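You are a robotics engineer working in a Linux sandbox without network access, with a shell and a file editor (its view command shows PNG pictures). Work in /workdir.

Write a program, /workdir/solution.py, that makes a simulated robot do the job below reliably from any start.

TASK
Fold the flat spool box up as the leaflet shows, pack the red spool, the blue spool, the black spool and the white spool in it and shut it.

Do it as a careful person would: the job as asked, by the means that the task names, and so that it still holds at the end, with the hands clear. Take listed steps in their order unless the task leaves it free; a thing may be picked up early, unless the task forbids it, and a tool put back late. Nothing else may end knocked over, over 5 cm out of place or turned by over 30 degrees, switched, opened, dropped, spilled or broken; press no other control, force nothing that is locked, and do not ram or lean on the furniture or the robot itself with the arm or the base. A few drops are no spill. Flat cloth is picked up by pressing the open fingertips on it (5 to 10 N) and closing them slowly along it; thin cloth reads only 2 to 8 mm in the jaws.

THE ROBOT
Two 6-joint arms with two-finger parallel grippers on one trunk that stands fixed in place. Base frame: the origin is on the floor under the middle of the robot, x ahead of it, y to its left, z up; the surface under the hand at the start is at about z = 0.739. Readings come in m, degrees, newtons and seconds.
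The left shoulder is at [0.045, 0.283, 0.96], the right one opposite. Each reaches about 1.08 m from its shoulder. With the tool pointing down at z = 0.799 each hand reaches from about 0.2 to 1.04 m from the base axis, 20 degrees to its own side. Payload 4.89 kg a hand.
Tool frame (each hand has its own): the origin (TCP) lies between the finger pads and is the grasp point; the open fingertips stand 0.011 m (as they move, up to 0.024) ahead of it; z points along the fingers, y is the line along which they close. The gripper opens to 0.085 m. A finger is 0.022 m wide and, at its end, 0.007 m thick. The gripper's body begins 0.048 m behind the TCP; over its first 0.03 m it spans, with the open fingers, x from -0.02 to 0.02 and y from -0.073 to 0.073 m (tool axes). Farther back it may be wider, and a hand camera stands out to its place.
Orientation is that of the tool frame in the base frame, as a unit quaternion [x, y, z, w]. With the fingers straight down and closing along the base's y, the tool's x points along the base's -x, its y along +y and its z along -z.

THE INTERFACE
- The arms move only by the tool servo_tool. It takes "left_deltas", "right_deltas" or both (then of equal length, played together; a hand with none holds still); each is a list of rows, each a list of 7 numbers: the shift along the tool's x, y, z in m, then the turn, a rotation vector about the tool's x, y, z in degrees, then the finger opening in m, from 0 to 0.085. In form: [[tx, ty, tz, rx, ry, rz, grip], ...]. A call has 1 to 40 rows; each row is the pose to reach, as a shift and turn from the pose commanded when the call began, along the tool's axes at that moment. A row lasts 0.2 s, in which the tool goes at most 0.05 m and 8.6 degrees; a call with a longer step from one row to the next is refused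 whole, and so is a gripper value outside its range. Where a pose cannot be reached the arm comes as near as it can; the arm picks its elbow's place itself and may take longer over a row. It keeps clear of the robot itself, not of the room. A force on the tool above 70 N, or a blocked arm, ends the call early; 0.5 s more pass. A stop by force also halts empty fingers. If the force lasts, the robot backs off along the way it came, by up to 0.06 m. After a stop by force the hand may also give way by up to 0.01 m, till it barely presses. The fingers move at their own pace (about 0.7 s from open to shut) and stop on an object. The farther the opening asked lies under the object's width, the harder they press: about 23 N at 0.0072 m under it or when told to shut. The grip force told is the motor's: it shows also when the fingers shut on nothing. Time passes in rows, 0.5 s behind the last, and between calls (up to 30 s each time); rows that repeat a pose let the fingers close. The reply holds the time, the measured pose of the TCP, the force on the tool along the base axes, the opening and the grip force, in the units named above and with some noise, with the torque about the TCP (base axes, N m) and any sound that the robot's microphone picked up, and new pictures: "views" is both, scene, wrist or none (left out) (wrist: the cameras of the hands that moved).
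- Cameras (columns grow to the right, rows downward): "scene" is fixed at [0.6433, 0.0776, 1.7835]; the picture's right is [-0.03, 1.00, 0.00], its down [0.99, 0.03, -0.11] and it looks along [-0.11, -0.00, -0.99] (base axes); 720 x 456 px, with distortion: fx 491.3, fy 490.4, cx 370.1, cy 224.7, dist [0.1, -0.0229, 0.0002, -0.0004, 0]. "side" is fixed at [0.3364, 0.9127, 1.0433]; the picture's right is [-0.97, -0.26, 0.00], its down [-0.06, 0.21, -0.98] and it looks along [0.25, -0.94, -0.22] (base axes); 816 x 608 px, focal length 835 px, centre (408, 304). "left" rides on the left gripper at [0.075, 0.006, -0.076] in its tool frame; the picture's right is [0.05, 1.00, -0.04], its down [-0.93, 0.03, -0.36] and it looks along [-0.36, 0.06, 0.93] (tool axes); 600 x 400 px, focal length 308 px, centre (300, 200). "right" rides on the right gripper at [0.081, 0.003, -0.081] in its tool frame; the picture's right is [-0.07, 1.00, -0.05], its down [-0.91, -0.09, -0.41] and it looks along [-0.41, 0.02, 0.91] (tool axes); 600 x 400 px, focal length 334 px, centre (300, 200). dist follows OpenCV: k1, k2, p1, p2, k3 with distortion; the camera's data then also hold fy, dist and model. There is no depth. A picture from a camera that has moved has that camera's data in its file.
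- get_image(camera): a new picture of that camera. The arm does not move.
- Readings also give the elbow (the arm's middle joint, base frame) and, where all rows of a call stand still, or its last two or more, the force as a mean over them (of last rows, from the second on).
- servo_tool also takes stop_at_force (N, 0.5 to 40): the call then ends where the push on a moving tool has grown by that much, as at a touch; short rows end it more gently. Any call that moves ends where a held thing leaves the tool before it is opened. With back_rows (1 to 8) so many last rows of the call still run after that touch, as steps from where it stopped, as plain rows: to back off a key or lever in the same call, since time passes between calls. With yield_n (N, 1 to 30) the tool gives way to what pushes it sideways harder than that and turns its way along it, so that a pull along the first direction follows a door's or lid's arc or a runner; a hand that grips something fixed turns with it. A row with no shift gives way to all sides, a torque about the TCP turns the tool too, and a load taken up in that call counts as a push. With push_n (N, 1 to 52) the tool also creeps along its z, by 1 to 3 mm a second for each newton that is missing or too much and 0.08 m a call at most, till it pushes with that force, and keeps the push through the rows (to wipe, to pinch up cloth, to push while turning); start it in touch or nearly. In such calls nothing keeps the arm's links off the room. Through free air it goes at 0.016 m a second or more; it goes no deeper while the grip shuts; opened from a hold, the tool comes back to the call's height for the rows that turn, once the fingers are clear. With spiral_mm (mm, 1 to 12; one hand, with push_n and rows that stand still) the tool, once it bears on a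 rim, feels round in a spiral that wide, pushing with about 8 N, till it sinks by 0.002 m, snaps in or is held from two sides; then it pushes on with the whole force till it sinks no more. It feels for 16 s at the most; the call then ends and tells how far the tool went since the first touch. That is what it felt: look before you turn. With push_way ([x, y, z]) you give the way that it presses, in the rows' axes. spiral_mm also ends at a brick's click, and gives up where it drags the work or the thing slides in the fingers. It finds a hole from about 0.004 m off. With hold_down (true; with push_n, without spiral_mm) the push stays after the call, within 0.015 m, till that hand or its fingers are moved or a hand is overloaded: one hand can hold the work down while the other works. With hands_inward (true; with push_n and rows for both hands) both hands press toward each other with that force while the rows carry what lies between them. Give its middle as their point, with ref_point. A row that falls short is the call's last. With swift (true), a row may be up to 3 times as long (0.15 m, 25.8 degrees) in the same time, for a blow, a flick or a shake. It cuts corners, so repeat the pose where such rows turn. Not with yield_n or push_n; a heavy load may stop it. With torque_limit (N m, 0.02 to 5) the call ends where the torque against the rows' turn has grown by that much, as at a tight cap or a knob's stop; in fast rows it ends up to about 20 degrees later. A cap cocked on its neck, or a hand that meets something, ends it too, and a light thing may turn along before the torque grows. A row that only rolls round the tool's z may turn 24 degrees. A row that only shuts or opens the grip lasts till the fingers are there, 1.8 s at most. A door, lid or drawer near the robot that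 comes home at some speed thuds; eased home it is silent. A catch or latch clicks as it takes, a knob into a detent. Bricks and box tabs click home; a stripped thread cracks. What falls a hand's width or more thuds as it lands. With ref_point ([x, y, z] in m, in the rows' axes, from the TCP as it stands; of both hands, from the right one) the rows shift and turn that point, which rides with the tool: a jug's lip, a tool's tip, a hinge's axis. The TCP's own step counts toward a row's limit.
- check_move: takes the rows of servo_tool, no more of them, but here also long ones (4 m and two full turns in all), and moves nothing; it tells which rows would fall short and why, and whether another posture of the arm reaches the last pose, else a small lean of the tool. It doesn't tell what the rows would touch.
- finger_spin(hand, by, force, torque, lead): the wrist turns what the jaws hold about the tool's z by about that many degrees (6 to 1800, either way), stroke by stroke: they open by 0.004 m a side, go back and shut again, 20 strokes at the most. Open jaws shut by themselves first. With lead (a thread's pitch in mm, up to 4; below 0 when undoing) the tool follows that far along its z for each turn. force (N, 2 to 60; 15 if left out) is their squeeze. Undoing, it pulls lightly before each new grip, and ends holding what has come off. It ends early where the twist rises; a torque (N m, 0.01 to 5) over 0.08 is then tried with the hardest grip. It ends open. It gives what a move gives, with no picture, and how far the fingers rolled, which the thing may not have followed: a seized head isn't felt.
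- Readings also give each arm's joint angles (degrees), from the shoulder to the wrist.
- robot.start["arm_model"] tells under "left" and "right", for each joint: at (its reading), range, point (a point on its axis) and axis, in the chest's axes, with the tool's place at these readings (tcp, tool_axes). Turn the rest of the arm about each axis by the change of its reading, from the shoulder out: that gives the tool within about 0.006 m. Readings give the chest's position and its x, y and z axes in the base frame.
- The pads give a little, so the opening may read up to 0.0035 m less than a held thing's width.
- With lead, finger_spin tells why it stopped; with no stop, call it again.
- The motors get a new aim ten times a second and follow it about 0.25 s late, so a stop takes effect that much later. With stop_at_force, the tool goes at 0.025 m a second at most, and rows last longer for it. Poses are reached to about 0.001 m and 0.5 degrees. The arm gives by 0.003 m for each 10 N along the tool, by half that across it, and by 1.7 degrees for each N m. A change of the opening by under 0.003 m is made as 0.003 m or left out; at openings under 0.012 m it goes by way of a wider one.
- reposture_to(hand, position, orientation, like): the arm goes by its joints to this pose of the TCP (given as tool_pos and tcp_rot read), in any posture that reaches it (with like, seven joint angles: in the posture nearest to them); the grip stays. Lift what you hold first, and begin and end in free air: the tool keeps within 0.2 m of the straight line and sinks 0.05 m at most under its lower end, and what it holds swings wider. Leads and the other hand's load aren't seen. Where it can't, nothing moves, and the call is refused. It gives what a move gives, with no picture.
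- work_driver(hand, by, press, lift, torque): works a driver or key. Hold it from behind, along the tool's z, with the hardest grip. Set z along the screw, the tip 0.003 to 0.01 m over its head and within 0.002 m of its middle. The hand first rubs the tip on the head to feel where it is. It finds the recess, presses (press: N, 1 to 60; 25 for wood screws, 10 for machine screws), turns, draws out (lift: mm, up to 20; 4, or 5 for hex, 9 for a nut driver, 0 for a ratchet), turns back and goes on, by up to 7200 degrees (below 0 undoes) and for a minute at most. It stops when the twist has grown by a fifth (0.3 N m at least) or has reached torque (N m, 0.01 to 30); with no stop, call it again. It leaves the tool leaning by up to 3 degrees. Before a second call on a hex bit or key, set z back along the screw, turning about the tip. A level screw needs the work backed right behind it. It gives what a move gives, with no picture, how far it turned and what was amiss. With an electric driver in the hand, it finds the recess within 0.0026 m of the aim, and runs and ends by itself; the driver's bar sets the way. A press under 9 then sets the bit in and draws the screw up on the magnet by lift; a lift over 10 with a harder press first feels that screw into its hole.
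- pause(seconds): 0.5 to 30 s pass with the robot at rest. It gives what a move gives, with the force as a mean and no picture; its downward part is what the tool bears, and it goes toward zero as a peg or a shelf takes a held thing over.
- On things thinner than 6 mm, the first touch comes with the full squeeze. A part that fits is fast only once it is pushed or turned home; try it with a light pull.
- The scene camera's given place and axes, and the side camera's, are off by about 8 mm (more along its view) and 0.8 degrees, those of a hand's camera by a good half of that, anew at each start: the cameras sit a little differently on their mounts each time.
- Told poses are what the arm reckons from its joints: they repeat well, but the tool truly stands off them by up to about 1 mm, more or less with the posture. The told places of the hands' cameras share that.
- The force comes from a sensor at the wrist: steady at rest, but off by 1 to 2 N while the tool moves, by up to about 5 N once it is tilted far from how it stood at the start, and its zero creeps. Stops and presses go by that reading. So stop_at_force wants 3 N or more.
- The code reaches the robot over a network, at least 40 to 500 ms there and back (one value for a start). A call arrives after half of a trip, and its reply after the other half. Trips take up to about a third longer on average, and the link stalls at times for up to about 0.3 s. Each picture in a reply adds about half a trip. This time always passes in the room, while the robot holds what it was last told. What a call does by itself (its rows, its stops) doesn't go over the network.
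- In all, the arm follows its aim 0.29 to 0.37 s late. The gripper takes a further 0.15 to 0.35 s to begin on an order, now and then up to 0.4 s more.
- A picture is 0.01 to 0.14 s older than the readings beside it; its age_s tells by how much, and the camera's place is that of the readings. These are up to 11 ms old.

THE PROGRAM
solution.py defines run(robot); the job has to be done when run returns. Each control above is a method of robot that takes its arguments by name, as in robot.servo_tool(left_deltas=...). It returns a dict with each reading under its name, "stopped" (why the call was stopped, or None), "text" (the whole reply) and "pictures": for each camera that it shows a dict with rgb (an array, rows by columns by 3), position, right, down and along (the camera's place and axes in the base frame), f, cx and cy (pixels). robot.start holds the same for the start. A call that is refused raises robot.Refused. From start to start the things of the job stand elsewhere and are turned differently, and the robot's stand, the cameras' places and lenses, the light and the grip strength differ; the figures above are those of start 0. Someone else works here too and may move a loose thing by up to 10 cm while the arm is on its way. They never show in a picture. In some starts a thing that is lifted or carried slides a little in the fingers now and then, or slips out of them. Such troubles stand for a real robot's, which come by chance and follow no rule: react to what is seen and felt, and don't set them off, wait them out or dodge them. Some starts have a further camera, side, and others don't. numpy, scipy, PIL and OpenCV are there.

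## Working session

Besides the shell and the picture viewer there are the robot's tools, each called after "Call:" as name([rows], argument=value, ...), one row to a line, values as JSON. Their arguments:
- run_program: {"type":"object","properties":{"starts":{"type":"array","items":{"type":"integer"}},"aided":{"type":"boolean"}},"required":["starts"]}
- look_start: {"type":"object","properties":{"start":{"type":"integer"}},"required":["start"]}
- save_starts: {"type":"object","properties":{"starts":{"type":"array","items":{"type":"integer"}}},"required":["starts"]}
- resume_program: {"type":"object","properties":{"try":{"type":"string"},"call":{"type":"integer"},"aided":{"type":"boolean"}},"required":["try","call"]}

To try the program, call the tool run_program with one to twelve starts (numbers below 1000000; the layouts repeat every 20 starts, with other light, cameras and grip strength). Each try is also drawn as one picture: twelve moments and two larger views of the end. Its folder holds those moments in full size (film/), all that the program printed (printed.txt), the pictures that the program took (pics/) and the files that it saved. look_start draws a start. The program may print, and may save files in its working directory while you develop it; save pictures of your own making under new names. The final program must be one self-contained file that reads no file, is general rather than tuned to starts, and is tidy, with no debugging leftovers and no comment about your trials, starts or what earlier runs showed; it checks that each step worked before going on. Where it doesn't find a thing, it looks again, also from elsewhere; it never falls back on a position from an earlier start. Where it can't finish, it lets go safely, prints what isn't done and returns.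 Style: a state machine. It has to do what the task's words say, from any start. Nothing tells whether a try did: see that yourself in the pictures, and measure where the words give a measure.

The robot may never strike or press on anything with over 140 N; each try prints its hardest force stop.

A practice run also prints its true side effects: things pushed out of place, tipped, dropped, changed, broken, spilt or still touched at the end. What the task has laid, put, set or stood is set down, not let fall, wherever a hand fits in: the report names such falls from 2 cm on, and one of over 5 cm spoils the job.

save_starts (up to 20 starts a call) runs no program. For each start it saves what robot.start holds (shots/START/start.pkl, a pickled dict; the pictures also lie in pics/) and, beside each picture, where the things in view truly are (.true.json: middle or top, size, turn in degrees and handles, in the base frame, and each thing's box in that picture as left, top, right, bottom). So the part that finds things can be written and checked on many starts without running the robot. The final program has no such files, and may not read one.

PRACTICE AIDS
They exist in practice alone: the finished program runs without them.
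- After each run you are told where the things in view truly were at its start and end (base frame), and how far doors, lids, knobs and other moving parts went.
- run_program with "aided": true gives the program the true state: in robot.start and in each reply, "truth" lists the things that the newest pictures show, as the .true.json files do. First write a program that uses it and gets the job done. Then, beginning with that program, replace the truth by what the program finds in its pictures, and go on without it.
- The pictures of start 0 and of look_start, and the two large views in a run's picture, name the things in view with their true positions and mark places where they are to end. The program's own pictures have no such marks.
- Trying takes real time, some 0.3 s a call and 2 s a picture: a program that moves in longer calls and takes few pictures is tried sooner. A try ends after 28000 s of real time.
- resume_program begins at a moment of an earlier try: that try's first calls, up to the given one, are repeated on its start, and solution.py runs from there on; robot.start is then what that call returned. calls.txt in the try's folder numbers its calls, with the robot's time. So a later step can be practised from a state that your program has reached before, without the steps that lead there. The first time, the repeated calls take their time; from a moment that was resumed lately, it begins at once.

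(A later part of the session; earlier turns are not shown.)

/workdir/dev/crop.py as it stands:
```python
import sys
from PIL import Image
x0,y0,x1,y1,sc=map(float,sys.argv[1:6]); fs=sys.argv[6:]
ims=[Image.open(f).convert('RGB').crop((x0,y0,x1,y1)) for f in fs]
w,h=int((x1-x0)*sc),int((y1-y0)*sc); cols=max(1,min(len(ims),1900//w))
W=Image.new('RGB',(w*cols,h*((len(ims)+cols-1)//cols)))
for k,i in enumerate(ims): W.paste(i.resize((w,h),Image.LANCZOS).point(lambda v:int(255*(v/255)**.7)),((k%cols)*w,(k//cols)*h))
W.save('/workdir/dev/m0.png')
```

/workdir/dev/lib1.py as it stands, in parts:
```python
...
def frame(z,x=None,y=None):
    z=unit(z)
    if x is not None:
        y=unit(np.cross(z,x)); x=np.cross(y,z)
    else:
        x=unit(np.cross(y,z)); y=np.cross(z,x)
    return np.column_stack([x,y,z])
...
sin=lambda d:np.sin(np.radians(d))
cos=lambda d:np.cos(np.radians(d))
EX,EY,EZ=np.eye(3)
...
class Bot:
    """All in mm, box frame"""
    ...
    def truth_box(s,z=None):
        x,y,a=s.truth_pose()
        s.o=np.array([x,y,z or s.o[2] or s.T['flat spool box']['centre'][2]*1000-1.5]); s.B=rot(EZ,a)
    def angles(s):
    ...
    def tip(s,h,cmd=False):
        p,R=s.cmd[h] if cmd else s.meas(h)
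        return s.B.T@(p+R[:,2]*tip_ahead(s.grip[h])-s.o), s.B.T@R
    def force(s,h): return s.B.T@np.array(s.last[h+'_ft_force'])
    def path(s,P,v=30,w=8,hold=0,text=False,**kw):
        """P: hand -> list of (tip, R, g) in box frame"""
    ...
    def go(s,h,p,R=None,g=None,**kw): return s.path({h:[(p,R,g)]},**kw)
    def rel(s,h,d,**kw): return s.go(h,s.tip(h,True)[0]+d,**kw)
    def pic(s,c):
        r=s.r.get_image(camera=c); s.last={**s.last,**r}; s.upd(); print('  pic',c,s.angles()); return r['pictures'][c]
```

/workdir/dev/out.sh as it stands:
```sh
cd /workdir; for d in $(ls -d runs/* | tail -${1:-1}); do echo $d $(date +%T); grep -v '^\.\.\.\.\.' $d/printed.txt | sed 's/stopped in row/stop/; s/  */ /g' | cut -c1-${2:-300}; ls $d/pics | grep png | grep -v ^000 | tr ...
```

```bash
cd /workdir && bash dev/out.sh | cut -c1-200
```

```text
runs/021_start10 09:16:21
 pic side fw=89 iw=89 lbe=86 lfe=90 ls=90 rbe=85 rs=90 wt=90 box 609.0,-78.6,4.0
240.1 l [ -0.1 304.9 12.1] F[-0.2 0.3 1. ] g40.1 
241.6 l [ 0.6 305. 2.5] F[-0.3 0.9 1.8] g40.1 stop 1 
243.8 l [ 0.4 297. 2.4] F[-1.7 12.5 2.2] g42.0 
246.7 l [ 0.6 288.7 23.3] F[-0.4 10.9 4. ] g42.0 lf=43
250.0 l [ 0.5 301.5 10.2] F[-0.1 -0.2 0.8] g40.1 lf=15
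251.8 l [ -0.3 297.8 11.3] F[-1.8 3.9 1.6] g40.9 
253.2 l [ -0.1 296.8 25. ] F[-2.1 1.7 0.6] g40.5 lid=2 lf=20
254.8 l [ -0.3 295.2 48.3] F[-1.8 1.4 1. ] g40.5 lid=4 box 609.3,-79.4,3.8
256.7 l [ 0.1 282. 86.6] F[-3. 2.3 0.6] g40.5 lid=9 lf=21 box 609.4,-81.0,3.7
258.9 l [ 0.2 247.3 133.9] F[-3.4 2.7 0.8] g40.5 lid=15 box 609.8,-86.5,3.7
261.3 l [ 0.5 207. 171.8] F[-2.4 1.8 0.6] g40.5 box 610.4,-95.1,3.7
263.7 l [ 0.1 158. 198.4] F[-1. 1.3 0.3] g40.5 bw=52 rbe=87 box 609.4,-79.0,3.6
266.2 l [ 0.5 104.1 210.9] F[0.2 1.1 0.1] g40.5 bw=68 lbe=88 rbe=88
268.0 l [ -0.1 68.5 212.3] F[0.4 1. 0.4] g40.5 bw=78
270.0 l [ 0.3 32. 206. ] F[ 1.3 0.2 -0.4] g40.5 bw=89 lbe=89 rbe=89
271.2 l [ 0.3 25.9 204.7] F[1.5 0.7 0.4] g40.5 SHORT bw=91
 >> ['left hand out of reach, approached as far as the arm can: row 2 (row 2: the arm would meet the other arm; short by 0.007 m and 0.0 degrees)']
peak [1.7 0.7 0.2]
284.0 l [ 0.8 249.2 132.7] F[-3.3 1. 1.2] g40.5 lbe=86 lid=-0 lf=19 rbe=86
285.2 l [ 0.1 299.5 152.5] F[-3.3 1. 1. ] g40.5 bw=40
 pic side 
127_left.png 127_scene.png 128_side.png 151_side.png 117 285.4 s get_image
```

```bash
cd /workdir
cat >> dev/f1.py <<'EOF'
def lid_axes(beta): return np.array([0,cos(beta),sin(beta)]),np.array([0,-sin(beta),cos(beta)])
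BH=np.array([0,86.65,1.5])
def fold_wing(b,h,sg,beta=40,tau=25,G=19):
    e,m=lid_axes(beta); H=BH+e*163+sg*77*EX
    def P(a,g,back=0,rho=19,dm=0):
        u=sg*EX*cos(a)+m*sin(a); z=-(e*cos(tau)+u*sin(tau))
        return H+u*rho-z*back+m*dm,frame(z,x=-sg*u),g
    b.path({h:[P(0,50,50,60),P(0,50,0,60),P(0,50)]})
    b.path({h:[P(0,0)]},hold=3)
    b.path({h:[P(a,0) for a in np.linspace(0,116,16)]},hold=10)
    b.path({h:[P(a,0) for a in np.linspace(116,68,7)]},hold=1)
    b.path({h:[P(68,20)]})
    b.path({h:[P(68,20,45),P(0,36,45,45,6),P(0,36,0,45,6)]})
    b.path({h:[P(0,36,0,15,6),P(0,36,0,5,9),P(0,36,0,-4,10)]},v=5,hold=1)
    b.path({h:[P(0,g,0,r,g/2-1.5) for g,r in ((30,-7),(27,-10),(24,-13),(G,-18))]},hold=3)
    b.last=b.r.pause(seconds=8); print('peak',b.angles(),b.force(h))
    b.path({h:[P(0,g,0,r,g/2-1.5) for g,r in ((24,-13),(30,-7),(40,0),(46,0))]},hold=2)
    b.path({h:[P(0,46,0,50,20),P(0,46,100,50,20)]})
def fold_flap(b,h,beta=40,G=14):
    def P(a,be,g,rho=6,dm=0):
        e,m=lid_axes(be); u=e*cos(a)+m*sin(a)
        return BH+e*202.05+u*rho+m*dm,frame(-u,x=-EX),g
    b.path({h:[P(19,beta,50,70),P(19,beta,50,9)]})
    b.path({h:[P(19,beta,0,9)]},hold=3)
    b.path({h:[P(a,be,0,9) for a,be in np.linspace((19,beta),(108,22),12)]},hold=20)
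    b.path({h:[P(a,be,0,9) for a,be in np.linspace((108,22),(62,beta),7)]},hold=1)
    b.path({h:[P(62,beta,24,9)]})
    b.path({h:[P(62,beta,24,55),P(0,beta,36,40,6)]})
    b.path({h:[P(0,beta,36,15,4),P(0,beta,36,0,8),P(0,beta,36,-14,10)]},v=5,hold=1)
    b.path({h:[P(0,beta,g,r,g/2-1.5) for g,r in ((30,-18),(26,-23),(22,-27),(18,-30),(G,-34))]},hold=3)
    b.last=b.r.pause(seconds=8); print('peak',b.angles(),b.force(h))
    b.path({h:[P(0,beta,g,r,g/2-1.5) for g,r in ((22,-27),(30,-18),(40,-10),(46,-10))]},hold=2)
    b.path({h:[P(0,beta,46,50,20)]})
EOF
cat > dev/e3.py <<'EOF'
def run(robot):
    b=Bot(robot); b.pic('side'); b.truth_box(743.7)
    b.go('left',[0,330,200],views='both')
    fold_wing(b,'left',1); b.pic('side')
    b.go('left',[0,330,200],views='both')
    fold_wing(b,'left',-1); b.pic('side')
    b.go('left',[0,330,200],views='both')
    fold_flap(b,'left'); b.pic('side'); b.pic('left')
    print('.'*3000)
EOF
cat dev/lib1.py dev/f1.py dev/e3.py > solution.py
```

```text
(no output)
```

Call:
resume_program(try="021_start10", call=117, aided=true)

```text
start 10: the program ran to its end; ended at 403 s after 41 calls; force stops 0; side effects: reel box is still touched; picture: runs/022_start10/film.png
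truly, at the start (base frame, m): flat spool box middle [0.605, -0.076, 0.745], turned 4.0 degrees; red spool middle [0.582, 0.312, 0.755], turned -46.0 degrees; flat spool box inside top [0.605, -0.074, 0.747], turned 4.0 degrees; blue spool middle [0.504, -0.378, 0.755], turned -70.0 degrees; black spool middle [0.702, -0.356, 0.755], turned -160.0 degrees; white spool middle [0.849, 0.16, 0.755], turned -143.0 degrees; flat spool box inner wall middle [0.617, -0.227, 0.745], turned to 0.0 degrees (shut 90.0, open 0.0); flat spool box wall top middle [0.615, -0.205, 0.745], turned to 0.0 degrees (shut 90.0, open 0.0); flat spool box left lid wing middle [0.497, 0.126, 0.745], turned to 0.0 degrees (shut 90.0, open 0.0); flat spool box lid middle [0.589, 0.131, 0.745], turned to 0.0 degrees (shut 90.0, open 0.0); flat spool box left front ear middle [0.513, -0.191, 0.745], turned to 0.0 degrees (shut 90.0, open 0.0); flat spool box lid flap middle [0.582, 0.227, 0.745], turned to 0.0 degrees (shut 90.0, open 0.0); flat spool box front wall middle [0.614, -0.182, 0.745], turned to -0.0 degrees (shut 90.0, open 0.0); flat spool box back wall middle [0.597, 0.03, 0.745], turned to -0.0 degrees (shut 90.0, open 0.0); flat spool box left back ear middle [0.497, 0.021, 0.745], turned to 0.0 degrees (shut 90.0, open 0.0); flat spool box right lid wing middle [0.68, 0.14, 0.745], turned to 0.0 degrees (shut 90.0, open 0.0)
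truly, at the end (base frame, m): flat spool box middle [0.612, -0.078, 0.745], turned 2.0 degrees; red spool middle [0.582, 0.312, 0.755], turned -46.0 degrees; flat spool box inside top [0.612, -0.077, 0.747], turned 2.0 degrees; blue spool middle [0.504, -0.378, 0.755], turned -70.0 degrees; black spool middle [0.702, -0.356, 0.755], turned -160.0 degrees; white spool middle [0.849, 0.16, 0.755], turned -143.0 degrees; flat spool box lid flap middle [0.604, 0.17, 0.885], turned to 42.1 degrees (shut 90.0, open 0.0); flat spool box inner wall middle [0.615, -0.158, 0.765], turned to 88.9 degrees (shut 90.0, open 0.0); flat spool box wall top middle [0.615, -0.162, 0.785], turned to 90.1 degrees (shut 90.0, open 0.0); flat spool box front wall middle [0.615, -0.165, 0.765], turned to 89.2 degrees (shut 90.0, open 0.0); flat spool box right side middle [0.694, -0.076, 0.765], turned to 90.2 degrees (shut 90.0, open 0.0); flat spool box left side middle [0.531, -0.081, 0.765], turned to 90.4 degrees (shut 90.0, open 0.0); flat spool box left back ear middle [0.55, 0.004, 0.765], turned to 86.5 degrees (shut 90.0, open 0.0); flat spool box right back ear middle [0.668, 0.009, 0.765], turned to 85.4 degrees (shut 90.0, open 0.0); flat spool box back wall middle [0.609, 0.024, 0.758], turned to 38.6 degrees (shut 90.0, open 0.0); flat spool box lid middle [0.606, 0.103, 0.82], turned to -0.6 degrees (shut 90.0, open 0.0)
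truly, parts that move: flat spool box inner wall turns from 90 (shut) to 0 (open) degrees: 0 at the start, 0 to 88.9 on the way, 88.9 at the end; flat spool box wall top turns from 90 (shut) to 0 (open) degrees: 0 at the start, 0 to 90.1 on the way, 90.1 at the end; flat spool box left lid wing turns from 90 (shut) to 0 (open) degrees: 0 at the start, 0 to 114.5 on the way, 62.7 at the end; flat spool box lid turns from 90 (shut) to 0 (open) degrees: 0 at the start, -2.3 to 14.9 on the way, -0.6 at the end; flat spool box left front ear turns from 90 (shut) to 0 (open) degrees: 0 at the start, 0 to 89.5 on the way, 89.5 at the end; flat spool box lid flap turns from 90 (shut) to 0 (open) degrees: 0 at the start, 0 to 107.7 on the way, 42.1 at the end; flat spool box front wall turns from 90 (shut) to 0 (open) degrees: -0 at the start, -0 to 89.2 on the way, 89.2 at the end; flat spool box back wall turns from 90 (shut) to 0 (open) degrees: -0 at the start, -0 to 90.6 on the way, 38.6 at the end
.............................................................................................................................................................................................................................................................................................................................................................................................................................................................................................................................................................................................................................................................................................................................................................................................................................................................................................................................................................................................................................................................................................................................................................................................................................................................................................................................................................................................................................................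......................................................................................................................................................................................................................................................................................................................................................................................................................................................................................................................................................................................................................................................................................................................................................................................................................................................................................................................................................................................................................................................................................................................................................
```

```bash
cd /workdir && bash dev/out.sh | cut -c1-200
```

```text
runs/022_start10 09:22:38
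 pic side bw=40 fw=89 iw=89 lbe=86 ls=90 lf=19 rbe=86 rs=90 wt=90 box 609.6,-78.8,3.6
287.0 l [ -0.5 330.5 200.4] F[-3.4 1.2 1.2] g40.5 
290.2 l [ 95.4 211.5 106.5] F[-4. 0.4 1.4] g50.3 
291.9 l [ 95.3 212. 106.3] F[-4.3 0.9 2.6] g2.9 
297.9 l [ 69.2 200.3 120.1] F[1.7 1.3 0. ] g3.2 lid=-2 rlw=116
300.5 l [ 83.6 200.5 120.2] F[-1.7 1.4 2.7] g2.9 rlw=68
302.0 l [ 83.9 199.7 119.6] F[-2.6 0.6 1.3] g19.9 rlw=64
305.4 l [121.9 207.7 111.3] F[-4.2 0.5 2.1] g35.9 bw=41
308.9 l [ 73.8 204.6 114.3] F[0.7 0.1 1. ] g35.9 rlw=119
311.0 l [ 60.5 205.8 114. ] F[-1.5 -0.7 1.9] g20.7 stop 6 rlw=144
peak [-3.9 0.7 2.5]
321.7 l [ 77.1 197.8 122.6] F[-4.6 0.8 1.1] g45.6 rlw=82
323.7 l [168.8 268.4 180.4] F[-4.3 -0.1 1.7] g45.6 
 pic side 
326.2 l [ -1.2 330. 200.1] F[-4. 0.5 1.5] g45.6 lfe=90
328.7 l [-155.9 246.9 135.3] F[-2.2 2.8 -0.2] g49.6 SHORT 
 >> ["left hand out of reach, approached as far as the arm can: row 7 (row 7: the arm would meet the robot's body; short by 0.004 m and 1.0 degrees)"]
330.7 l [-99.1 213.7 107.6] F[-13.7 10.6 6.7] g2.9 box 610.4,-78.9,3.6
336.7 l [-66.5 202.1 120.9] F[0.4 5.6 6.8] g3.2 llw=114 lid=5
339.5 l [-84.6 201.9 121.4] F[-3.9 6.2 5.6] g3.2 llw=68
341.8 l [-83.9 200.5 119.5] F[-1.1 1.6 1. ] g19.9 llw=63 lid=-0
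345.2 l [-122.7 208.5 110.4] F[-2.7 2.9 -0.1] g35.9 bw=38
348.5 l [-73.8 205.7 113.8] F[-3. 3. -0.2] g35.9 
350.7 l [-63.6 207.3 113.3] F[-14.8 5.6 3.4] g29.3 llw=64 lid=1 box 612.2,-78.1,2.0
peak [-9.1 5.6 3.4]
361.4 l [-76.8 198.4 122.5] F[-2. 3.1 -0.6] g46.4 llw=63
363.4 l [-159.1 251.5 164.8] F[-2.5 2.5 -0.5] g46.4 SHORT bw=40
 >> ["left hand out of reach, approached as far as the arm can: row 6 (row 6: the arm would meet the robot's body; short by 0.025 m and 0.0 degrees)"]
 pic side 
366.0 l [ -0. 330.6 200.4] F[-3.1 2.5 -0.3] g46.4 lid=-0
368.4 l [ -0.2 246.8 139.2] F[-1.6 1.5 1.7] g50.3 
370.0 l [ -0.3 246.4 138.9] F[-2.5 1.1 1.5] g3.2 
377.3 l [ -0. 268.3 83.7] F[-0.1 -4.3 -2.5] g3.2 lf=108
379.7 l [ -0.6 240.2 139.8] F[ 0.5 -0.5 -1.5] g3.2 lf=63
381.1 l [ 0. 240.2 140.2] F[ 0.8 0.2 -0.7] g23.9 bw=39 lf=61
383.9 l [ -0.4 268.8 162.1] F[-3.4 1.3 1.1] g35.9 
387.5 l [ -0.3 224.8 130.2] F[-3.7 1.9 0.9] g35.9 
389.7 l [ 0. 213.7 114.1] F[-5.1 1.8 1.5] g14.8 stop 6 lid=-2 lf=27
peak lf=26 [-4. 2.3 1.8]
400.4 l [ -1.4 221.3 142. ] F[-3.2 1.2 1. ] g46.0 bw=40 lid=-1 lf=42
401.8 l [ -0.6 267.4 179.5] F[-3.5 1.3 1.1] g46.0 bw=39
 pic side 
 pic left 
153_side.png 154_side.png 155_left.png 155_scene.png 169_side.png 170_left.png 170_scene.png 184_side.png 185_left.png 185_scene.png 198_side.png 199_left.png 158 402.3 s get_image
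```

```bash
cd /workdir && python - <<'EOF'
s=open('/workdir/dev/f1.py').read()
a=s.index('def fold_wing')
s=s[:a]+'''def fold_lid_panel(b,h,sg,beta=40,W=157):
    """sg=+-1 wing, 0 flap"""
    tau=22
    def P(a,g,rho,mm,be=beta,back=0):
        e,m=lid_axes(be); o=sg*EX if sg else e; u=o*cos(a)+m*sin(a)
        H=BH+e*163+sg*77*EX if sg else BH+e*202.05
        R=frame(-(e*cos(tau)+u*sin(tau)),x=-sg*u) if sg else frame(-u,x=-EX)
        return H+o*rho+m*mm+u*(10.2 if sg else 0)-R[:,2]*back,R,g
    G=lambda a,g,be=beta,back=0:P(a,g,9*cos(a),9*sin(a),be,back)
    a0,a1,b1=(0,116,beta) if sg else (19,110,22)
    b.path({h:[G(a0,50,back=75),G(a0,50)]})
    b.path({h:[G(a0,0)]},hold=3)
    b.path({h:[G(a,0,be) for a,be in np.linspace((a0,beta),(a1,b1),16)]},hold=20)
    b.path({h:[G(a,0,be) for a,be in np.linspace((a1,b1),(64,beta),8)]},hold=1)
    b.path({h:[G(64,20)]})
    def K(w,be,out=0,sq=0):
        ga=min(38,(180-w)/2); F=np.array([26*cos(w)+1.5*sin(w),26*sin(w)-1.5*cos(w)]); g=(F[1]+1.5)/cos(ga)
        C=F-np.array([sin(ga),cos(ga)])*g/2
        return P(-ga,g-sq,C[0]+out,C[1],be)
    k=K(62,beta-6,30)
    b.path({h:[G(64,20,back=50),(k[0]-k[1][:,2]*(50 if sg else 0),k[1],k[2]),k,K(62,beta-6),K(62,beta+4)]},hold=1)
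    b.path({h:[K(w,beta+4) for w in np.linspace(62,110,7)]},hold=1)
    for w in (120,130,140,150,W): b.path({h:[K(w,beta+4,sq=2)]},hold=2); print(b.last['stopped']) if b.last['stopped'] else 0
    b.last=b.r.pause(seconds=8); print('peak',b.angles(),b.force(h))
    b.path({h:[K(w,beta+4,sq=-4) for w in np.linspace(W,62,10)]+[K(62,beta-6,sq=-4),K(62,beta-6,30,sq=-4)]},hold=1)
'''
open('/workdir/dev/f1.py','w').write(s)
EOF
cat > dev/e3.py <<'EOF'
def run(robot):
    b=Bot(robot); b.pic('side'); b.truth_box(743.7)
    for sg,W in ((1,157),(-1,157),(0,168)):
        b.go('left',[sg*100,330,200],views='both'); b.truth_box()
        fold_lid_panel(b,'left',sg,W=W); b.go('left',[sg*100,330,200]); b.pic('side')
    print('.'*3000)
EOF
cat dev/lib1.py dev/f1.py dev/e3.py > solution.py
```

```text
(no output)
```

Call:
resume_program(try="021_start10", call=117, aided=true)

```text
start 10: the program ran to its end; ended at 436 s after 52 calls; force stops 0; side effects: reel box is still touched; picture: runs/023_start10/film.png
truly, at the start (base frame, m): flat spool box middle [0.605, -0.076, 0.745], turned 4.0 degrees; red spool middle [0.582, 0.312, 0.755], turned -46.0 degrees; flat spool box inside top [0.605, -0.074, 0.747], turned 4.0 degrees; blue spool middle [0.504, -0.378, 0.755], turned -70.0 degrees; black spool middle [0.702, -0.356, 0.755], turned -160.0 degrees; white spool middle [0.849, 0.16, 0.755], turned -143.0 degrees; flat spool box inner wall middle [0.617, -0.227, 0.745], turned to 0.0 degrees (shut 90.0, open 0.0); flat spool box wall top middle [0.615, -0.205, 0.745], turned to 0.0 degrees (shut 90.0, open 0.0); flat spool box left lid wing middle [0.497, 0.126, 0.745], turned to 0.0 degrees (shut 90.0, open 0.0); flat spool box lid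 middle [0.589, 0.131, 0.745], turned to 0.0 degrees (shut 90.0, open 0.0); flat spool box left front ear middle [0.513, -0.191, 0.745], turned to 0.0 degrees (shut 90.0, open 0.0); flat spool box lid flap middle [0.582, 0.227, 0.745], turned to 0.0 degrees (shut 90.0, open 0.0); flat spool box front wall middle [0.614, -0.182, 0.745], turned to -0.0 degrees (shut 90.0, open 0.0); flat spool box back wall middle [0.597, 0.03, 0.745], turned to -0.0 degrees (shut 90.0, open 0.0); flat spool box left back ear middle [0.497, 0.021, 0.745], turned to 0.0 degrees (shut 90.0, open 0.0); flat spool box right lid wing middle [0.68, 0.14, 0.745], turned to 0.0 degrees (shut 90.0, open 0.0)
truly, at the end (base frame, m): flat spool box middle [0.611, -0.079, 0.745], turned 4.0 degrees; red spool middle [0.582, 0.312, 0.755], turned -46.0 degrees; flat spool box inside top [0.61, -0.077, 0.747], turned 4.0 degrees; blue spool middle [0.504, -0.378, 0.755], turned -70.0 degrees; black spool middle [0.702, -0.356, 0.755], turned -160.0 degrees; white spool middle [0.849, 0.16, 0.755], turned -143.0 degrees; flat spool box inner wall middle [0.616, -0.158, 0.765], turned to 88.9 degrees (shut 90.0, open 0.0); flat spool box wall top middle [0.616, -0.162, 0.785], turned to 90.1 degrees (shut 90.0, open 0.0); flat spool box front wall middle [0.616, -0.165, 0.765], turned to 89.2 degrees (shut 90.0, open 0.0); flat spool box right side middle [0.692, -0.074, 0.765], turned to 90.2 degrees (shut 90.0, open 0.0); flat spool box left side middle [0.529, -0.084, 0.765], turned to 90.4 degrees (shut 90.0, open 0.0); flat spool box right back ear middle [0.664, 0.01, 0.765], turned to 85.4 degrees (shut 90.0, open 0.0); flat spool box left back ear middle [0.546, 0.002, 0.765], turned to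 86.5 degrees (shut 90.0, open 0.0); flat spool box back wall middle [0.604, 0.023, 0.758], turned to 38.8 degrees (shut 90.0, open 0.0); flat spool box lid flap middle [0.596, 0.153, 0.882], turned to 103.1 degrees (shut 90.0, open 0.0); flat spool box lid middle [0.599, 0.101, 0.821], turned to 0.1 degrees (shut 90.0, open 0.0)
truly, parts that move: flat spool box inner wall turns from 90 (shut) to 0 (open) degrees: 0 at the start, 0 to 88.9 on the way, 88.9 at the end; flat spool box wall top turns from 90 (shut) to 0 (open) degrees: 0 at the start, 0 to 90.1 on the way, 90.1 at the end; flat spool box left lid wing turns from 90 (shut) to 0 (open) degrees: 0 at the start, 0 to 157.7 on the way, 87.8 at the end; flat spool box lid turns from 90 (shut) to 0 (open) degrees: 0 at the start, -1.1 to 1.1 on the way, 0.1 at the end; flat spool box left front ear turns from 90 (shut) to 0 (open) degrees: 0 at the start, 0 to 0 on the way, 0 at the end; flat spool box lid flap turns from 90 (shut) to 0 (open) degrees: 0 at the start, 0 to 172 on the way, 103.1 at the end; flat spool box front wall turns from 90 (shut) to 0 (open) degrees: -0 at the start, -0 to 89.2 on the way, 89.2 at the end; flat spool box back wall turns from 90 (shut) to 0 (open) degrees: -0 at the start, -0 to 45.6 on the way, 38.8 at the end
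................................................................................................................................................................................................................................................................................................................................................................................................................................................................................................................................................................................................................................................................................................................................................................................................................................................................................................................................................................................................................................................................................................................................................................................................................................................................................................................................................................................................................................................................................................................................................................................................................................................................................................................................................................................................................................................................................................................................................................................................................................................................................................................................................................................................................................................................................................................................................................................................................................................................................................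...................................................................................................
```

```bash
cd /workdir && bash dev/out.sh | cut -c1-200
```

```text
runs/023_start10 09:27:46
 pic side bw=40 fw=89 iw=89 lbe=86 ls=90 lf=19 rbe=86 rs=90 wt=90 box 609.6,-78.8,3.6
287.4 l [100.2 330.4 200.3] F[-3. 1.4 1.1] g40.5 rfe=90
289.9 l [ 95.6 211. 107.2] F[-4. 0.8 2.1] g50.3 
292.1 l [ 96.2 211.1 106.8] F[-4. 0.5 2. ] g2.9 
300.1 l [ 68.6 200.5 120.1] F[1. 1.6 1.6] g3.2 lid=-1 lf=14 rlw=116
302.7 l [ 85.3 200.7 119.8] F[-2.8 0.9 2.8] g2.9 rlw=64
304.2 l [ 85.1 200.7 119.4] F[-2.4 0.5 1.7] g19.9 
309.4 l [ 88.6 201.1 118.5] F[-5. 1.8 1.2] g30.0 bw=45
312.4 l [ 69.2 200.2 119.6] F[-0.9 1.3 1.4] g32.5 rlw=107
313.7 l [ 65.9 200.1 119.9] F[-6.3 2.2 2.4] g19.9 stop 3 bw=46 rlw=136
stop 3 (left hand): the held thing left the tool; the commanded pose is now the measured one
315.1 l [ 65.4 200.9 119.2] F[ 0.2 -0.4 1.6] g24.3 rlw=128
317.2 l [ 64.4 201.3 118.6] F[-2.1 0.6 2.1] g19.2 rlw=140
318.6 l [ 63.1 201.6 118.3] F[-1.2 1.5 1.9] g14.8 rlw=152
320.1 l [ 62.3 202.5 117.8] F[-1.5 1. 1.7] g12.3 rlw=158
peak bw=45 [-2.7 1.2 1.8]
333.0 l [118. 219.6 96.2] F[-6. 1. 1.4] g34.0 bw=44 rlw=94
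335.0 l [ 99.6 330.7 200.1] F[-5.4 1. 0.9] g34.0 
 pic side 
337.6 l [-100.4 331.3 200.1] F[-5.3 0.8 0.9] g34.0 
340.8 l [-97. 212.1 107.2] F[-2.6 3.1 0.4] g50.0 
342.4 l [-97. 212.4 107.4] F[-2.9 -1. -0.1] g2.9 bw=40
350.5 l [-68.7 200.8 120.5] F[0.4 0.5 2.6] g3.2 llw=115 lid=1 box 609.7,-78.9,4.2
353.1 l [-86.5 201.1 120.9] F[-2.4 2. 1.2] g3.2 llw=64
354.5 l [-86.4 201.2 120.5] F[-1.5 1.2 1.3] g19.9 
359.5 l [-90.1 201.1 118.2] F[-3.8 2.9 -0.2] g30.0 bw=44
362.6 l [-70. 200.4 119.9] F[-8.3 3.6 1.6] g31.9 llw=106
364.9 l [-69.5 200.3 120. ] F[-7. 2.5 -0.8] g27.6 stop 3 bw=45 llw=116
stop 3 (left hand): the held thing left the tool; the commanded pose is now the measured one
366.3 l [-67.6 201. 118.8] F[-7.7 3.3 1.3] g23.2 llw=126
368.7 l [-65.9 201.6 117.7] F[-5.3 2.3 -1. ] g19.6 stop 3 bw=44 llw=137 box 610.2,-78.6,3.9
stop 3 (left hand): the held thing left the tool; the commanded pose is now the measured one
370.7 l [-64.6 201.7 117.6] F[-5.7 2.6 0.2] g15.2 llw=149 lid=-0
373.1 l [-64.1 202.3 116.8] F[-6.7 2.3 -0.6] g11.6 llw=158
peak llw=155 [-0.9 3.6 0.3]
385.8 l [-120. 221.2 96.4] F[-3.9 2.9 -0.6] g34.0 llw=88
387.8 l [-99.6 331. 200.3] F[-4. 2.6 -0.5] g34.0 
 pic side 
389.8 l [ 0.6 329.3 200.1] F[-4.9 2.8 -0.5] g34.0 
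392.8 l [ -0.6 245.8 139.3] F[-1.2 1.4 1.8] g50.0 
394.4 l [ -0.2 245.5 138.8] F[-1.9 0.3 1.7] g3.2 bw=40 lf=19
402.4 l [ 0.1 267.6 83.9] F[ 1.4 -0.2 -1.6] g3.2 lf=110
405.1 l [ 0. 238.6 140. ] F[ 2.5 -1.8 -2.7] g3.2 lf=64
406.5 l [ -0.6 239.1 139.9] F[ 0.9 -0.5 -0.8] g19.9 bw=39 lf=62
411.5 l [ -0.7 228.1 152. ] F[-6.1 2.2 -1.1] g30.0 bw=44
413.9 l [ -0.6 211.5 138.8] F[-7.2 4.4 2.4] g31.9 lid=1 lf=108
415.4 l [ -1. 210.9 136.1] F[-7. 4.4 1.6] g25.3 lf=124
416.8 l [ -0.8 210.7 135.1] F[-6.1 4. 2.6] g22.4 lf=130
418.2 l [ -0.3 210.3 132.3] F[-4.8 3.6 2.6] g18.4 lf=141
419.6 l [ -0.5 210.9 129.9] F[-2. 3.6 2.2] g14.4 lf=152
421.2 l [ -0.5 212.4 126. ] F[-4.8 2.9 1.8] g6.5 lf=172
peak [-3.7 2.9 1.8]
433.9 l [ -0.5 276.9 142.3] F[-6.6 1.9 -1.3] g34.0 bw=39 lf=103
435.4 l [ 0.4 329.9 199.4] F[-6.3 2. -1.5] g34.0 
 pic side 
154_side.png 155_side.png 156_left.png 156_scene.png 174_side.png 175_left.png 175_scene.png 193_side.png 194_left.png 194_scene.png 212_side.png 169 435.6 s get_image
```

```bash
cd /workdir
cat >> dev/f1.py <<'EOF'
def close_lid(b,h):
    def P(T,off=0):
        bw=min(T,90); e,m=lid_axes(T); el=min(T-25,90); z=-np.array([0,cos(el),sin(el)]); y=np.array([0,-sin(el),cos(el)])
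        return BH+lid_axes(bw)[0]*39.05+e*148-m*(1.5+off)-y*7,frame(z,x=-EX),0
    p,R,g=P(40,15); b.path({h:[(p-R[:,2]*60,R,g),(p,)]})
    for T in (60,80,100,120,140,160,165,170,174,177,179): b.path({h:[P(T)]},v=12,hold=1)
    b.rel(h,[0,0,-10],stop_at_force=5)
    b.rel(h,[0,0,0],hold=8,push_n=12)
    b.last=b.r.pause(seconds=10); print('peak',b.angles(),b.force(h))
    for k in range(3): b.rel(h,[0,0,15])
    b.rel(h,[0,50,150]); b.last=b.r.pause(seconds=10); print(b.angles())
EOF
cat > dev/e3.py <<'EOF'
def run(robot):
    b=Bot(robot); b.pic('side'); b.truth_box(743.7); b.quiet=True
    b.rel('right',[0,0,100]); b.go('right',[0,-250,200],frame(-EZ,x=-EX),85)
    S={'red':(582,312),'blue':(504,-378),'black':(702,-356),'white':(849,160)}
    for (n,xy),(sx,sy) in zip(S.items(),((-1,1),(-1,-1),(1,-1),(1,1))):
        p=b.B.T@(np.array([*xy,750])-b.o); h='left' if p[1]>0 else 'right'; R=frame(-EZ,x=[-1,-sx*sy,0])
        top=lambda q:[q[0],q[1],200]
        b.path({h:[(top(p),R,80),(p,)]},hold=3); f0=b.force(h)
        b.go(h,p,R,0,hold=2); w=b.last[h+'_opening']*1000
        b.go(h,top(p),hold=5); print(n,w,b.force(h)-f0)
        q=np.array([32*sx,32*sy+2,p[2]+3])
        b.path({h:[(top(q),),(q+EZ*6,)]}); b.go(h,q-EZ*5,stop_at_force=4)
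        b.rel(h,[0,0,0],g=w+9,hold=2); b.path({h:[(top(q),),([0,330*np.sign(p[1]),200],)]})
    b.pic('scene'); b.pic('side'); b.quiet=False
    close_lid(b,'left')
    b.pic('side')
    print('.'*3000)
EOF
cat dev/lib1.py dev/f1.py dev/e3.py > solution.py
```

```text
(no output)
```

Call:
resume_program(try="023_start10", call=169, aided=true)

```text
start 10: the program ran to its end; ended at 585 s after 54 calls; force stops 0; side effects: none; picture: runs/024_start10/film.png
truly, at the start (base frame, m): flat spool box middle [0.605, -0.076, 0.745], turned 4.0 degrees; red spool middle [0.582, 0.312, 0.755], turned -46.0 degrees; flat spool box inside top [0.605, -0.074, 0.747], turned 4.0 degrees; blue spool middle [0.504, -0.378, 0.755], turned -70.0 degrees; black spool middle [0.702, -0.356, 0.755], turned -160.0 degrees; white spool middle [0.849, 0.16, 0.755], turned -143.0 degrees; flat spool box inner wall middle [0.617, -0.227, 0.745], turned to 0.0 degrees (shut 90.0, open 0.0); flat spool box wall top middle [0.615, -0.205, 0.745], turned to 0.0 degrees (shut 90.0, open 0.0); flat spool box left lid wing middle [0.497, 0.126, 0.745], turned to 0.0 degrees (shut 90.0, open 0.0); flat spool box lid middle [0.589, 0.131, 0.745], turned to 0.0 degrees (shut 90.0, open 0.0); flat spool box left front ear middle [0.513, -0.191, 0.745], turned to 0.0 degrees (shut 90.0, open 0.0); flat spool box lid flap middle [0.582, 0.227, 0.745], turned to 0.0 degrees (shut 90.0, open 0.0); flat spool box front wall middle [0.614, -0.182, 0.745], turned to -0.0 degrees (shut 90.0, open 0.0); flat spool box back wall middle [0.597, 0.03, 0.745], turned to -0.0 degrees (shut 90.0, open 0.0); flat spool box left back ear middle [0.497, 0.021, 0.745], turned to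 0.0 degrees (shut 90.0, open 0.0); flat spool box right lid wing middle [0.68, 0.14, 0.745], turned to 0.0 degrees (shut 90.0, open 0.0)
truly, at the end (base frame, m): flat spool box middle [0.611, -0.079, 0.745], turned 4.0 degrees; red spool middle [0.578, -0.048, 0.758], turned -47.0 degrees; flat spool box inside top [0.611, -0.077, 0.747], turned 4.0 degrees; blue spool middle [0.58, -0.11, 0.758], turned -70.0 degrees; black spool middle [0.644, -0.107, 0.758], turned -160.0 degrees; white spool middle [0.64, -0.043, 0.758], turned -143.0 degrees; flat spool box lid flap middle [0.608, -0.031, 0.924], turned to 102.8 degrees (shut 90.0, open 0.0); flat spool box lid middle [0.605, 0.007, 0.854], turned to 55.8 degrees (shut 90.0, open 0.0); flat spool box right lid wing middle [0.682, -0.003, 0.852], turned to 92.9 degrees (shut 90.0, open 0.0); flat spool box left lid wing middle [0.529, -0.013, 0.852], turned to 87.8 degrees (shut 90.0, open 0.0); flat spool box wall top middle [0.616, -0.162, 0.785], turned to 90.1 degrees (shut 90.0, open 0.0); flat spool box inner wall middle [0.616, -0.158, 0.765], turned to 88.9 degrees (shut 90.0, open 0.0); flat spool box right side middle [0.692, -0.074, 0.765], turned to 90.2 degrees (shut 90.0, open 0.0); flat spool box left side middle [0.529, -0.084, 0.765], turned to 90.4 degrees (shut 90.0, open 0.0); flat spool box front wall middle [0.616, -0.166, 0.765], turned to 89.2 degrees (shut 90.0, open 0.0); flat spool box right back ear middle [0.664, 0.009, 0.765], turned to 86.7 degrees (shut 90.0, open 0.0)
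truly, parts that move: flat spool box inner wall turns from 90 (shut) to 0 (open) degrees: 0 at the start, 0 to 88.9 on the way, 88.9 at the end; flat spool box wall top turns from 90 (shut) to 0 (open) degrees: 0 at the start, 0 to 90.1 on the way, 90.1 at the end; flat spool box left lid wing turns from 90 (shut) to 0 (open) degrees: 0 at the start, 0 to 157.7 on the way, 87.8 at the end; flat spool box lid turns from 90 (shut) to 0 (open) degrees: 0 at the start, -1.1 to 92 on the way, 55.8 at the end; flat spool box left front ear turns from 90 (shut) to 0 (open) degrees: 0 at the start, 0 to 0 on the way, 0 at the end; flat spool box lid flap turns from 90 (shut) to 0 (open) degrees: 0 at the start, 0 to 172 on the way, 102.8 at the end; flat spool box front wall turns from 90 (shut) to 0 (open) degrees: -0 at the start, -0 to 89.2 on the way, 89.2 at the end; flat spool box back wall turns from 90 (shut) to 0 (open) degrees: -0 at the start, -0 to 90.7 on the way, 85.3 at the end
......................................................................................................................................................................................................................................................................................................................................................................................................................................................................................................................................................................................................................................................................................................................................................................................................................................................................................................................................................................................................................................................................................................................................................................................................................................................................................................................................................................................................................................................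.............................................................................................................................................................................................................................................................................................................................................................................................................................................................................................................................................................................................................................................................................................................................................................................................................................................................................................................................................................................................................................................................................................................................................
```

```bash
cd /workdir && bash dev/out.sh | cut -c1-200
```

```text
runs/024_start10 09:34:14
 pic side bw=39 fw=89 iw=89 lbe=86 ls=90 lf=103 rbe=85 rs=90 wt=90 box 610.6,-78.8,3.6
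red 52.400000000000006 [-0.2 -0.2 -0.9]
blue 52.400000000000006 [ 0. -1. -1.6]
black 52.400000000000006 [ 0.1 0.4 -1.3]
white 52.400000000000006 [ 0.3 -0.5 -1.7]
 pic scene llw=88 rlw=94
 pic side 
534.3 l [ -0.1 242.8 102.5] F[-5.3 2.7 0.2] g0.0 
536.9 l [ 0.8 185.6 157.7] F[-3.9 2.1 0.5] g0.0 bw=58 lbe=87 lid=2 rbe=87
539.1 l [ 0.7 126.7 181.7] F[-2.5 2. 1.1] g0.0 bw=76 lbe=89 lid=5 rbe=88
541.4 l [ 0.4 69.7 184.7] F[-0.4 1.6 0.8] g0.0 bw=91 lbe=90 lid=9 rbe=90
543.4 l [ 0.6 21.2 169.9] F[0.4 1.4 0.8] g0.0 lid=29
545.4 l [ -0. -18.7 137.4] F[0.3 0.8 1.2] g0.0 lid=48
547.4 l [ 0.3 -45. 92.8] F[0.3 1.1 1.5] g0.0 lid=69
548.9 l [ -0.4 -49. 80.8] F[0.4 0.9 1.1] g0.0 lid=74
550.3 l [ 0.1 -52.1 68. ] F[0.5 0.1 1.2] g0.0 lid=79
551.5 l [ -0.2 -53.1 57.6] F[0.2 0.5 1.5] g0.0 lid=83
552.7 l [ -0.3 -54.1 50.8] F[-0.1 0.5 1.5] g0.0 lid=86
553.9 l [ -0.4 -54.2 44.9] F[0. 0.6 1.4] g0.0 lid=88
555.5 l [ -0.4 -54.4 35.8] F[0.7 0.2 2.1] g0.0 stop 1 lid=92
558.1 l [ -0.3 -54.4 35.3] F[-2. 2.6 13.1] g0.0 
peak lf=104 [-1.9 2.3 13.1]
569.8 l [ -0.3 -54.3 44.7] F[0.4 0.3 0.6] g0.0 bw=89 lid=90 lf=103
570.8 l [ -0.2 -54.6 60.1] F[0.2 0.5 0.8] g0.0 bw=87 lid=86
571.8 l [ -0.2 -54.3 74.8] F[0.1 0.6 0.3] g0.0 bw=85 lid=82
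573.9 l [ 1.2 -3.7 225. ] F[ 0.2 0.6 -0.4] g0.0 lid=56 rbe=87

 pic side 
214_side.png 215_side.png 249_scene.png 250_side.png 272_side.png 223 584.8 s get_image
```

```bash
cd /workdir && python dev/crop.py 130 130 560 470 2.1 runs/024_start10/pics/250_side.png runs/024_start10/pics/272_side.png
```

```text
(no output)
```

View /workdir/dev/m0.png

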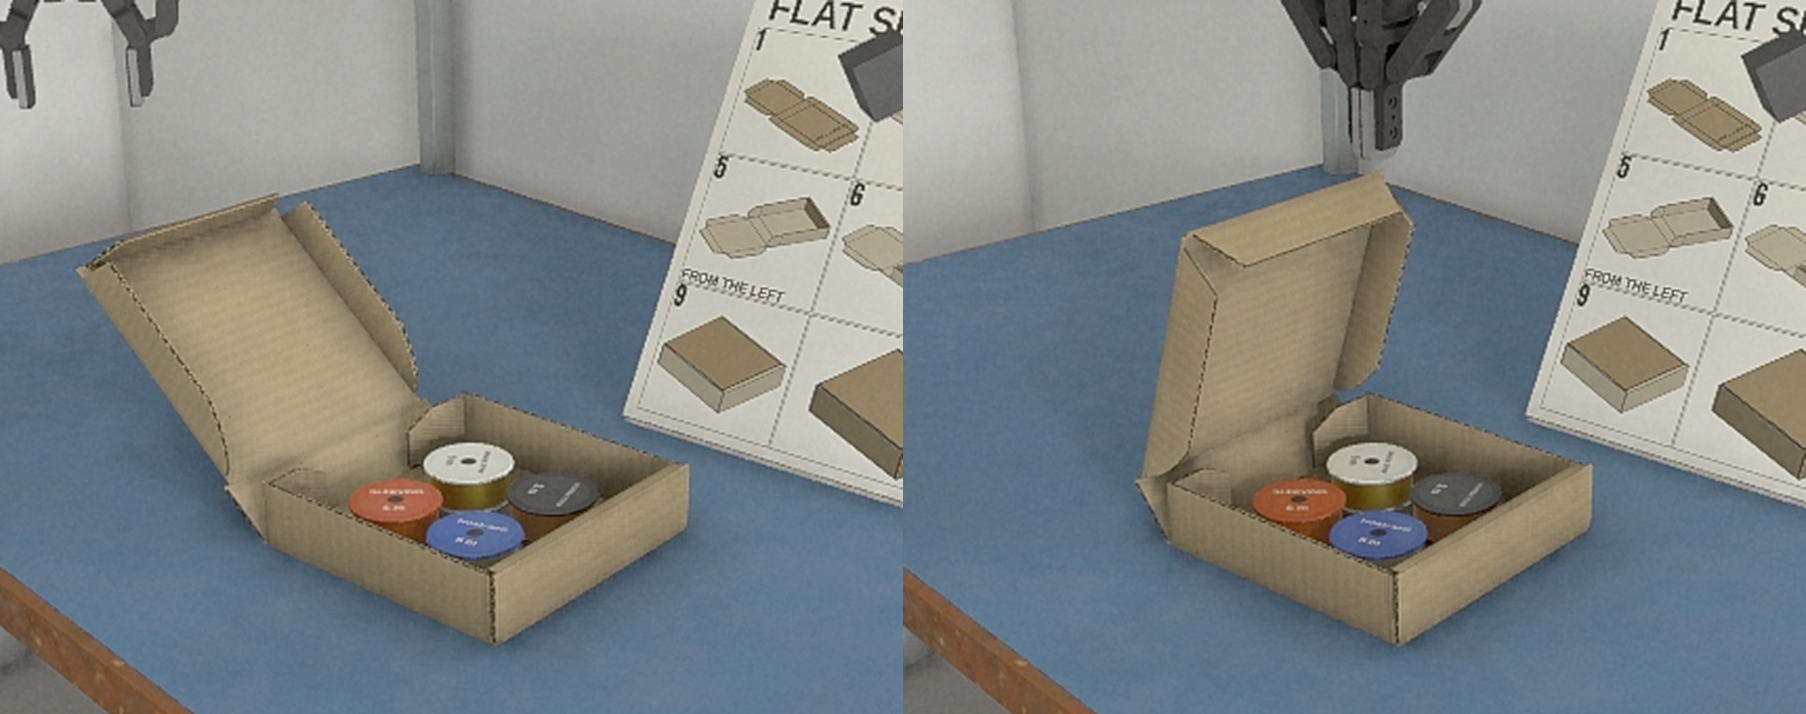

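```bash
cd /workdir
python - <<'EOF'
s=open('/workdir/dev/f1.py').read()
s=s.replace("(0,116,beta) if sg","(0,100,beta) if sg")
s=s.replace("""    b.path({h:[G(a,0,be) for a,be in np.linspace((a1,b1),(64,beta),8)]},hold=1)
""","""    if sg:
        b.path({h:[G(a,0) for a in np.linspace(a1,55,7)]}); b.path({h:[G(55,20)]}); b.path({h:[G(55,20,back=70)]}); return
    b.path({h:[G(a,0,be) for a,be in np.linspace((a1,b1),(64,beta),8)]},hold=1)
""")
s+='''def close2(b,L,F,beta=39):
    def P(sg,T,x,bwm=91):
        bw=min(T,bwm); e,m=lid_axes(T); c=BH+lid_axes(bw)[0]*39.05+e*128+m*21+EX*sg*x
        R=frame([-sg*.2,-sg*.25,-1],x=-EX)
        return c-R[:,0]*sg*11,R,0
    def both(Q,**kw): b.path({L:[P(1,*q) for q in Q],F:[P(-1,*q) for q in Q]},**kw)
    b.path({h:[(P(sg,beta,112)[0]+EZ*90,*P(sg,beta,112)[1:]),P(sg,beta,112)] for h,sg in ((L,1),(F,-1))})
    both([(beta,76.5)],v=6,hold=2); b.pic('side')
    for T in (60,80,100,120,135,145,155,165): both([(T,76.5,np.interp(T,[145,165],[91,88.5]))],v=12,hold=1)
    b.pic('side')
    both([(165,95,88.5)],v=6,hold=2)
    b.path({L:[(b.tip(L)[0]+EZ*60,),([0,-45,110],frame(-EZ,x=-EX))],F:[(b.tip(F)[0]+EZ*60,),([-60,-250,150],)]})
    for z in (75,65,58,52,46,42): b.go(L,[0,86.65-np.sqrt(136**2-(z-42)**2),z],hold=1)
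    b.last=b.r.pause(seconds=10); print('peak',b.angles(),b.force(L))
    b.rel(L,[0,0,15]); b.rel(L,[0,150,150]); b.last=b.r.pause(seconds=30); print(b.angles())
'''
open('/workdir/dev/f1.py','w').write(s)
s=open('/workdir/dev/e3.py').read()
s=s.replace("    b.rel('right',[0,0,100])","""    for sg,W in ((1,0),(-1,0),(0,152)):
        b.go('left',[sg*100,330,200],views='both'); b.truth_box()
        fold_lid_panel(b,'left',sg,W=W); b.go('left',[sg*100,330,200])
    b.rel('right',[0,0,100])""").replace("close_lid(b,'left')","b.truth_box(); close2(b,'left','right'); b.pic('left')")
open('/workdir/dev/e3.py','w').write(s)
EOF
cat dev/lib1.py dev/f1.py dev/e3.py > solution.py
```

```text
(no output)
```

Call:
resume_program(try="021_start10", call=117, aided=true)

```text
start 10: the program ran to its end; ended at 550 s after 91 calls; force stops 0; side effects: none; picture: runs/025_start10/film.png
truly, at the start (base frame, m): flat spool box middle [0.605, -0.076, 0.745], turned 4.0 degrees; red spool middle [0.582, 0.312, 0.755], turned -46.0 degrees; flat spool box inside top [0.605, -0.074, 0.747], turned 4.0 degrees; blue spool middle [0.504, -0.378, 0.755], turned -70.0 degrees; black spool middle [0.702, -0.356, 0.755], turned -160.0 degrees; white spool middle [0.849, 0.16, 0.755], turned -143.0 degrees; flat spool box inner wall middle [0.617, -0.227, 0.745], turned to 0.0 degrees (shut 90.0, open 0.0); flat spool box wall top middle [0.615, -0.205, 0.745], turned to 0.0 degrees (shut 90.0, open 0.0); flat spool box left lid wing middle [0.497, 0.126, 0.745], turned to 0.0 degrees (shut 90.0, open 0.0); flat spool box lid middle [0.589, 0.131, 0.745], turned to 0.0 degrees (shut 90.0, open 0.0); flat spool box left front ear middle [0.513, -0.191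, 0.745], turned to 0.0 degrees (shut 90.0, open 0.0); flat spool box lid flap middle [0.582, 0.227, 0.745], turned to 0.0 degrees (shut 90.0, open 0.0); flat spool box front wall middle [0.614, -0.182, 0.745], turned to -0.0 degrees (shut 90.0, open 0.0); flat spool box back wall middle [0.597, 0.03, 0.745], turned to -0.0 degrees (shut 90.0, open 0.0); flat spool box left back ear middle [0.497, 0.021, 0.745], turned to 0.0 degrees (shut 90.0, open 0.0); flat spool box right lid wing middle [0.68, 0.14, 0.745], turned to 0.0 degrees (shut 90.0, open 0.0)
truly, at the end (base frame, m): flat spool box middle [0.611, -0.08, 0.746], turned 4.0 degrees; flat spool box inside top [0.611, -0.079, 0.747], turned 4.0 degrees; blue spool middle [0.581, -0.112, 0.758], turned -70.0 degrees; flat spool box lid middle [0.61, -0.073, 0.799], turned to 81.2 degrees (shut 90.0, open 0.0); flat spool box back wall middle [0.605, 0.007, 0.765], turned to 88.4 degrees (shut 90.0, open 0.0); flat spool box lid flap middle [0.615, -0.156, 0.799], turned to 88.5 degrees (shut 90.0, open 0.0); flat spool box wall top middle [0.616, -0.164, 0.784], turned to 95.2 degrees (shut 90.0, open 0.0); flat spool box left lid wing middle [0.533, -0.083, 0.785], turned to 87.1 degrees (shut 90.0, open 0.0); flat spool box right lid wing middle [0.688, -0.074, 0.785], turned to 87.1 degrees (shut 90.0, open 0.0); flat spool box front wall middle [0.616, -0.167, 0.765], turned to 89.2 degrees (shut 90.0, open 0.0); flat spool box inner wall middle [0.616, -0.16, 0.765], turned to 83.7 degrees (shut 90.0, open 0.0); flat spool box left side middle [0.529, -0.085, 0.765], turned to 89.9 degrees (shut 90.0, open 0.0); flat spool box right side middle [0.692, -0.075, 0.765], turned to 89.9 degrees (shut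 90.0, open 0.0); leaflet middle [0.901, -0.236, 0.877], turned -85.0 degrees
truly, parts that move: flat spool box inner wall turns from 90 (shut) to 0 (open) degrees: 0 at the start, 0 to 88.9 on the way, 83.7 at the end; flat spool box wall top turns from 90 (shut) to 0 (open) degrees: 0 at the start, 0 to 95.4 on the way, 95.2 at the end; flat spool box left lid wing turns from 90 (shut) to 0 (open) degrees: 0 at the start, -0.1 to 99 on the way, 87.1 at the end; flat spool box lid turns from 90 (shut) to 0 (open) degrees: 0 at the start, -1.6 to 81.2 on the way, 81.2 at the end; flat spool box left front ear turns from 90 (shut) to 0 (open) degrees: 0 at the start, 0 to 0 on the way, 0 at the end; flat spool box lid flap turns from 90 (shut) to 0 (open) degrees: 0 at the start, 0 to 152.9 on the way, 88.5 at the end; flat spool box front wall turns from 90 (shut) to 0 (open) degrees: -0 at the start, -0 to 89.2 on the way, 89.2 at the end; flat spool box back wall turns from 90 (shut) to 0 (open) degrees: -0 at the start, -0 to 90.8 on the way, 88.4 at the end
.....................................................................................................................................................................................................................................................................................................................................................................................................................................................................................................................................................................................................................................................................................................................................................................................................................................................................................................................................................................................................................................................................................................................................................................................................................................................................................................................................................................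..............................................................................................................................................................................................................................................................................................................................................................................................................................................................................................................................................................................................................................................................................................................................................................................................................................................................................................................................................................................................................................................................................................................................................................................................................................
```

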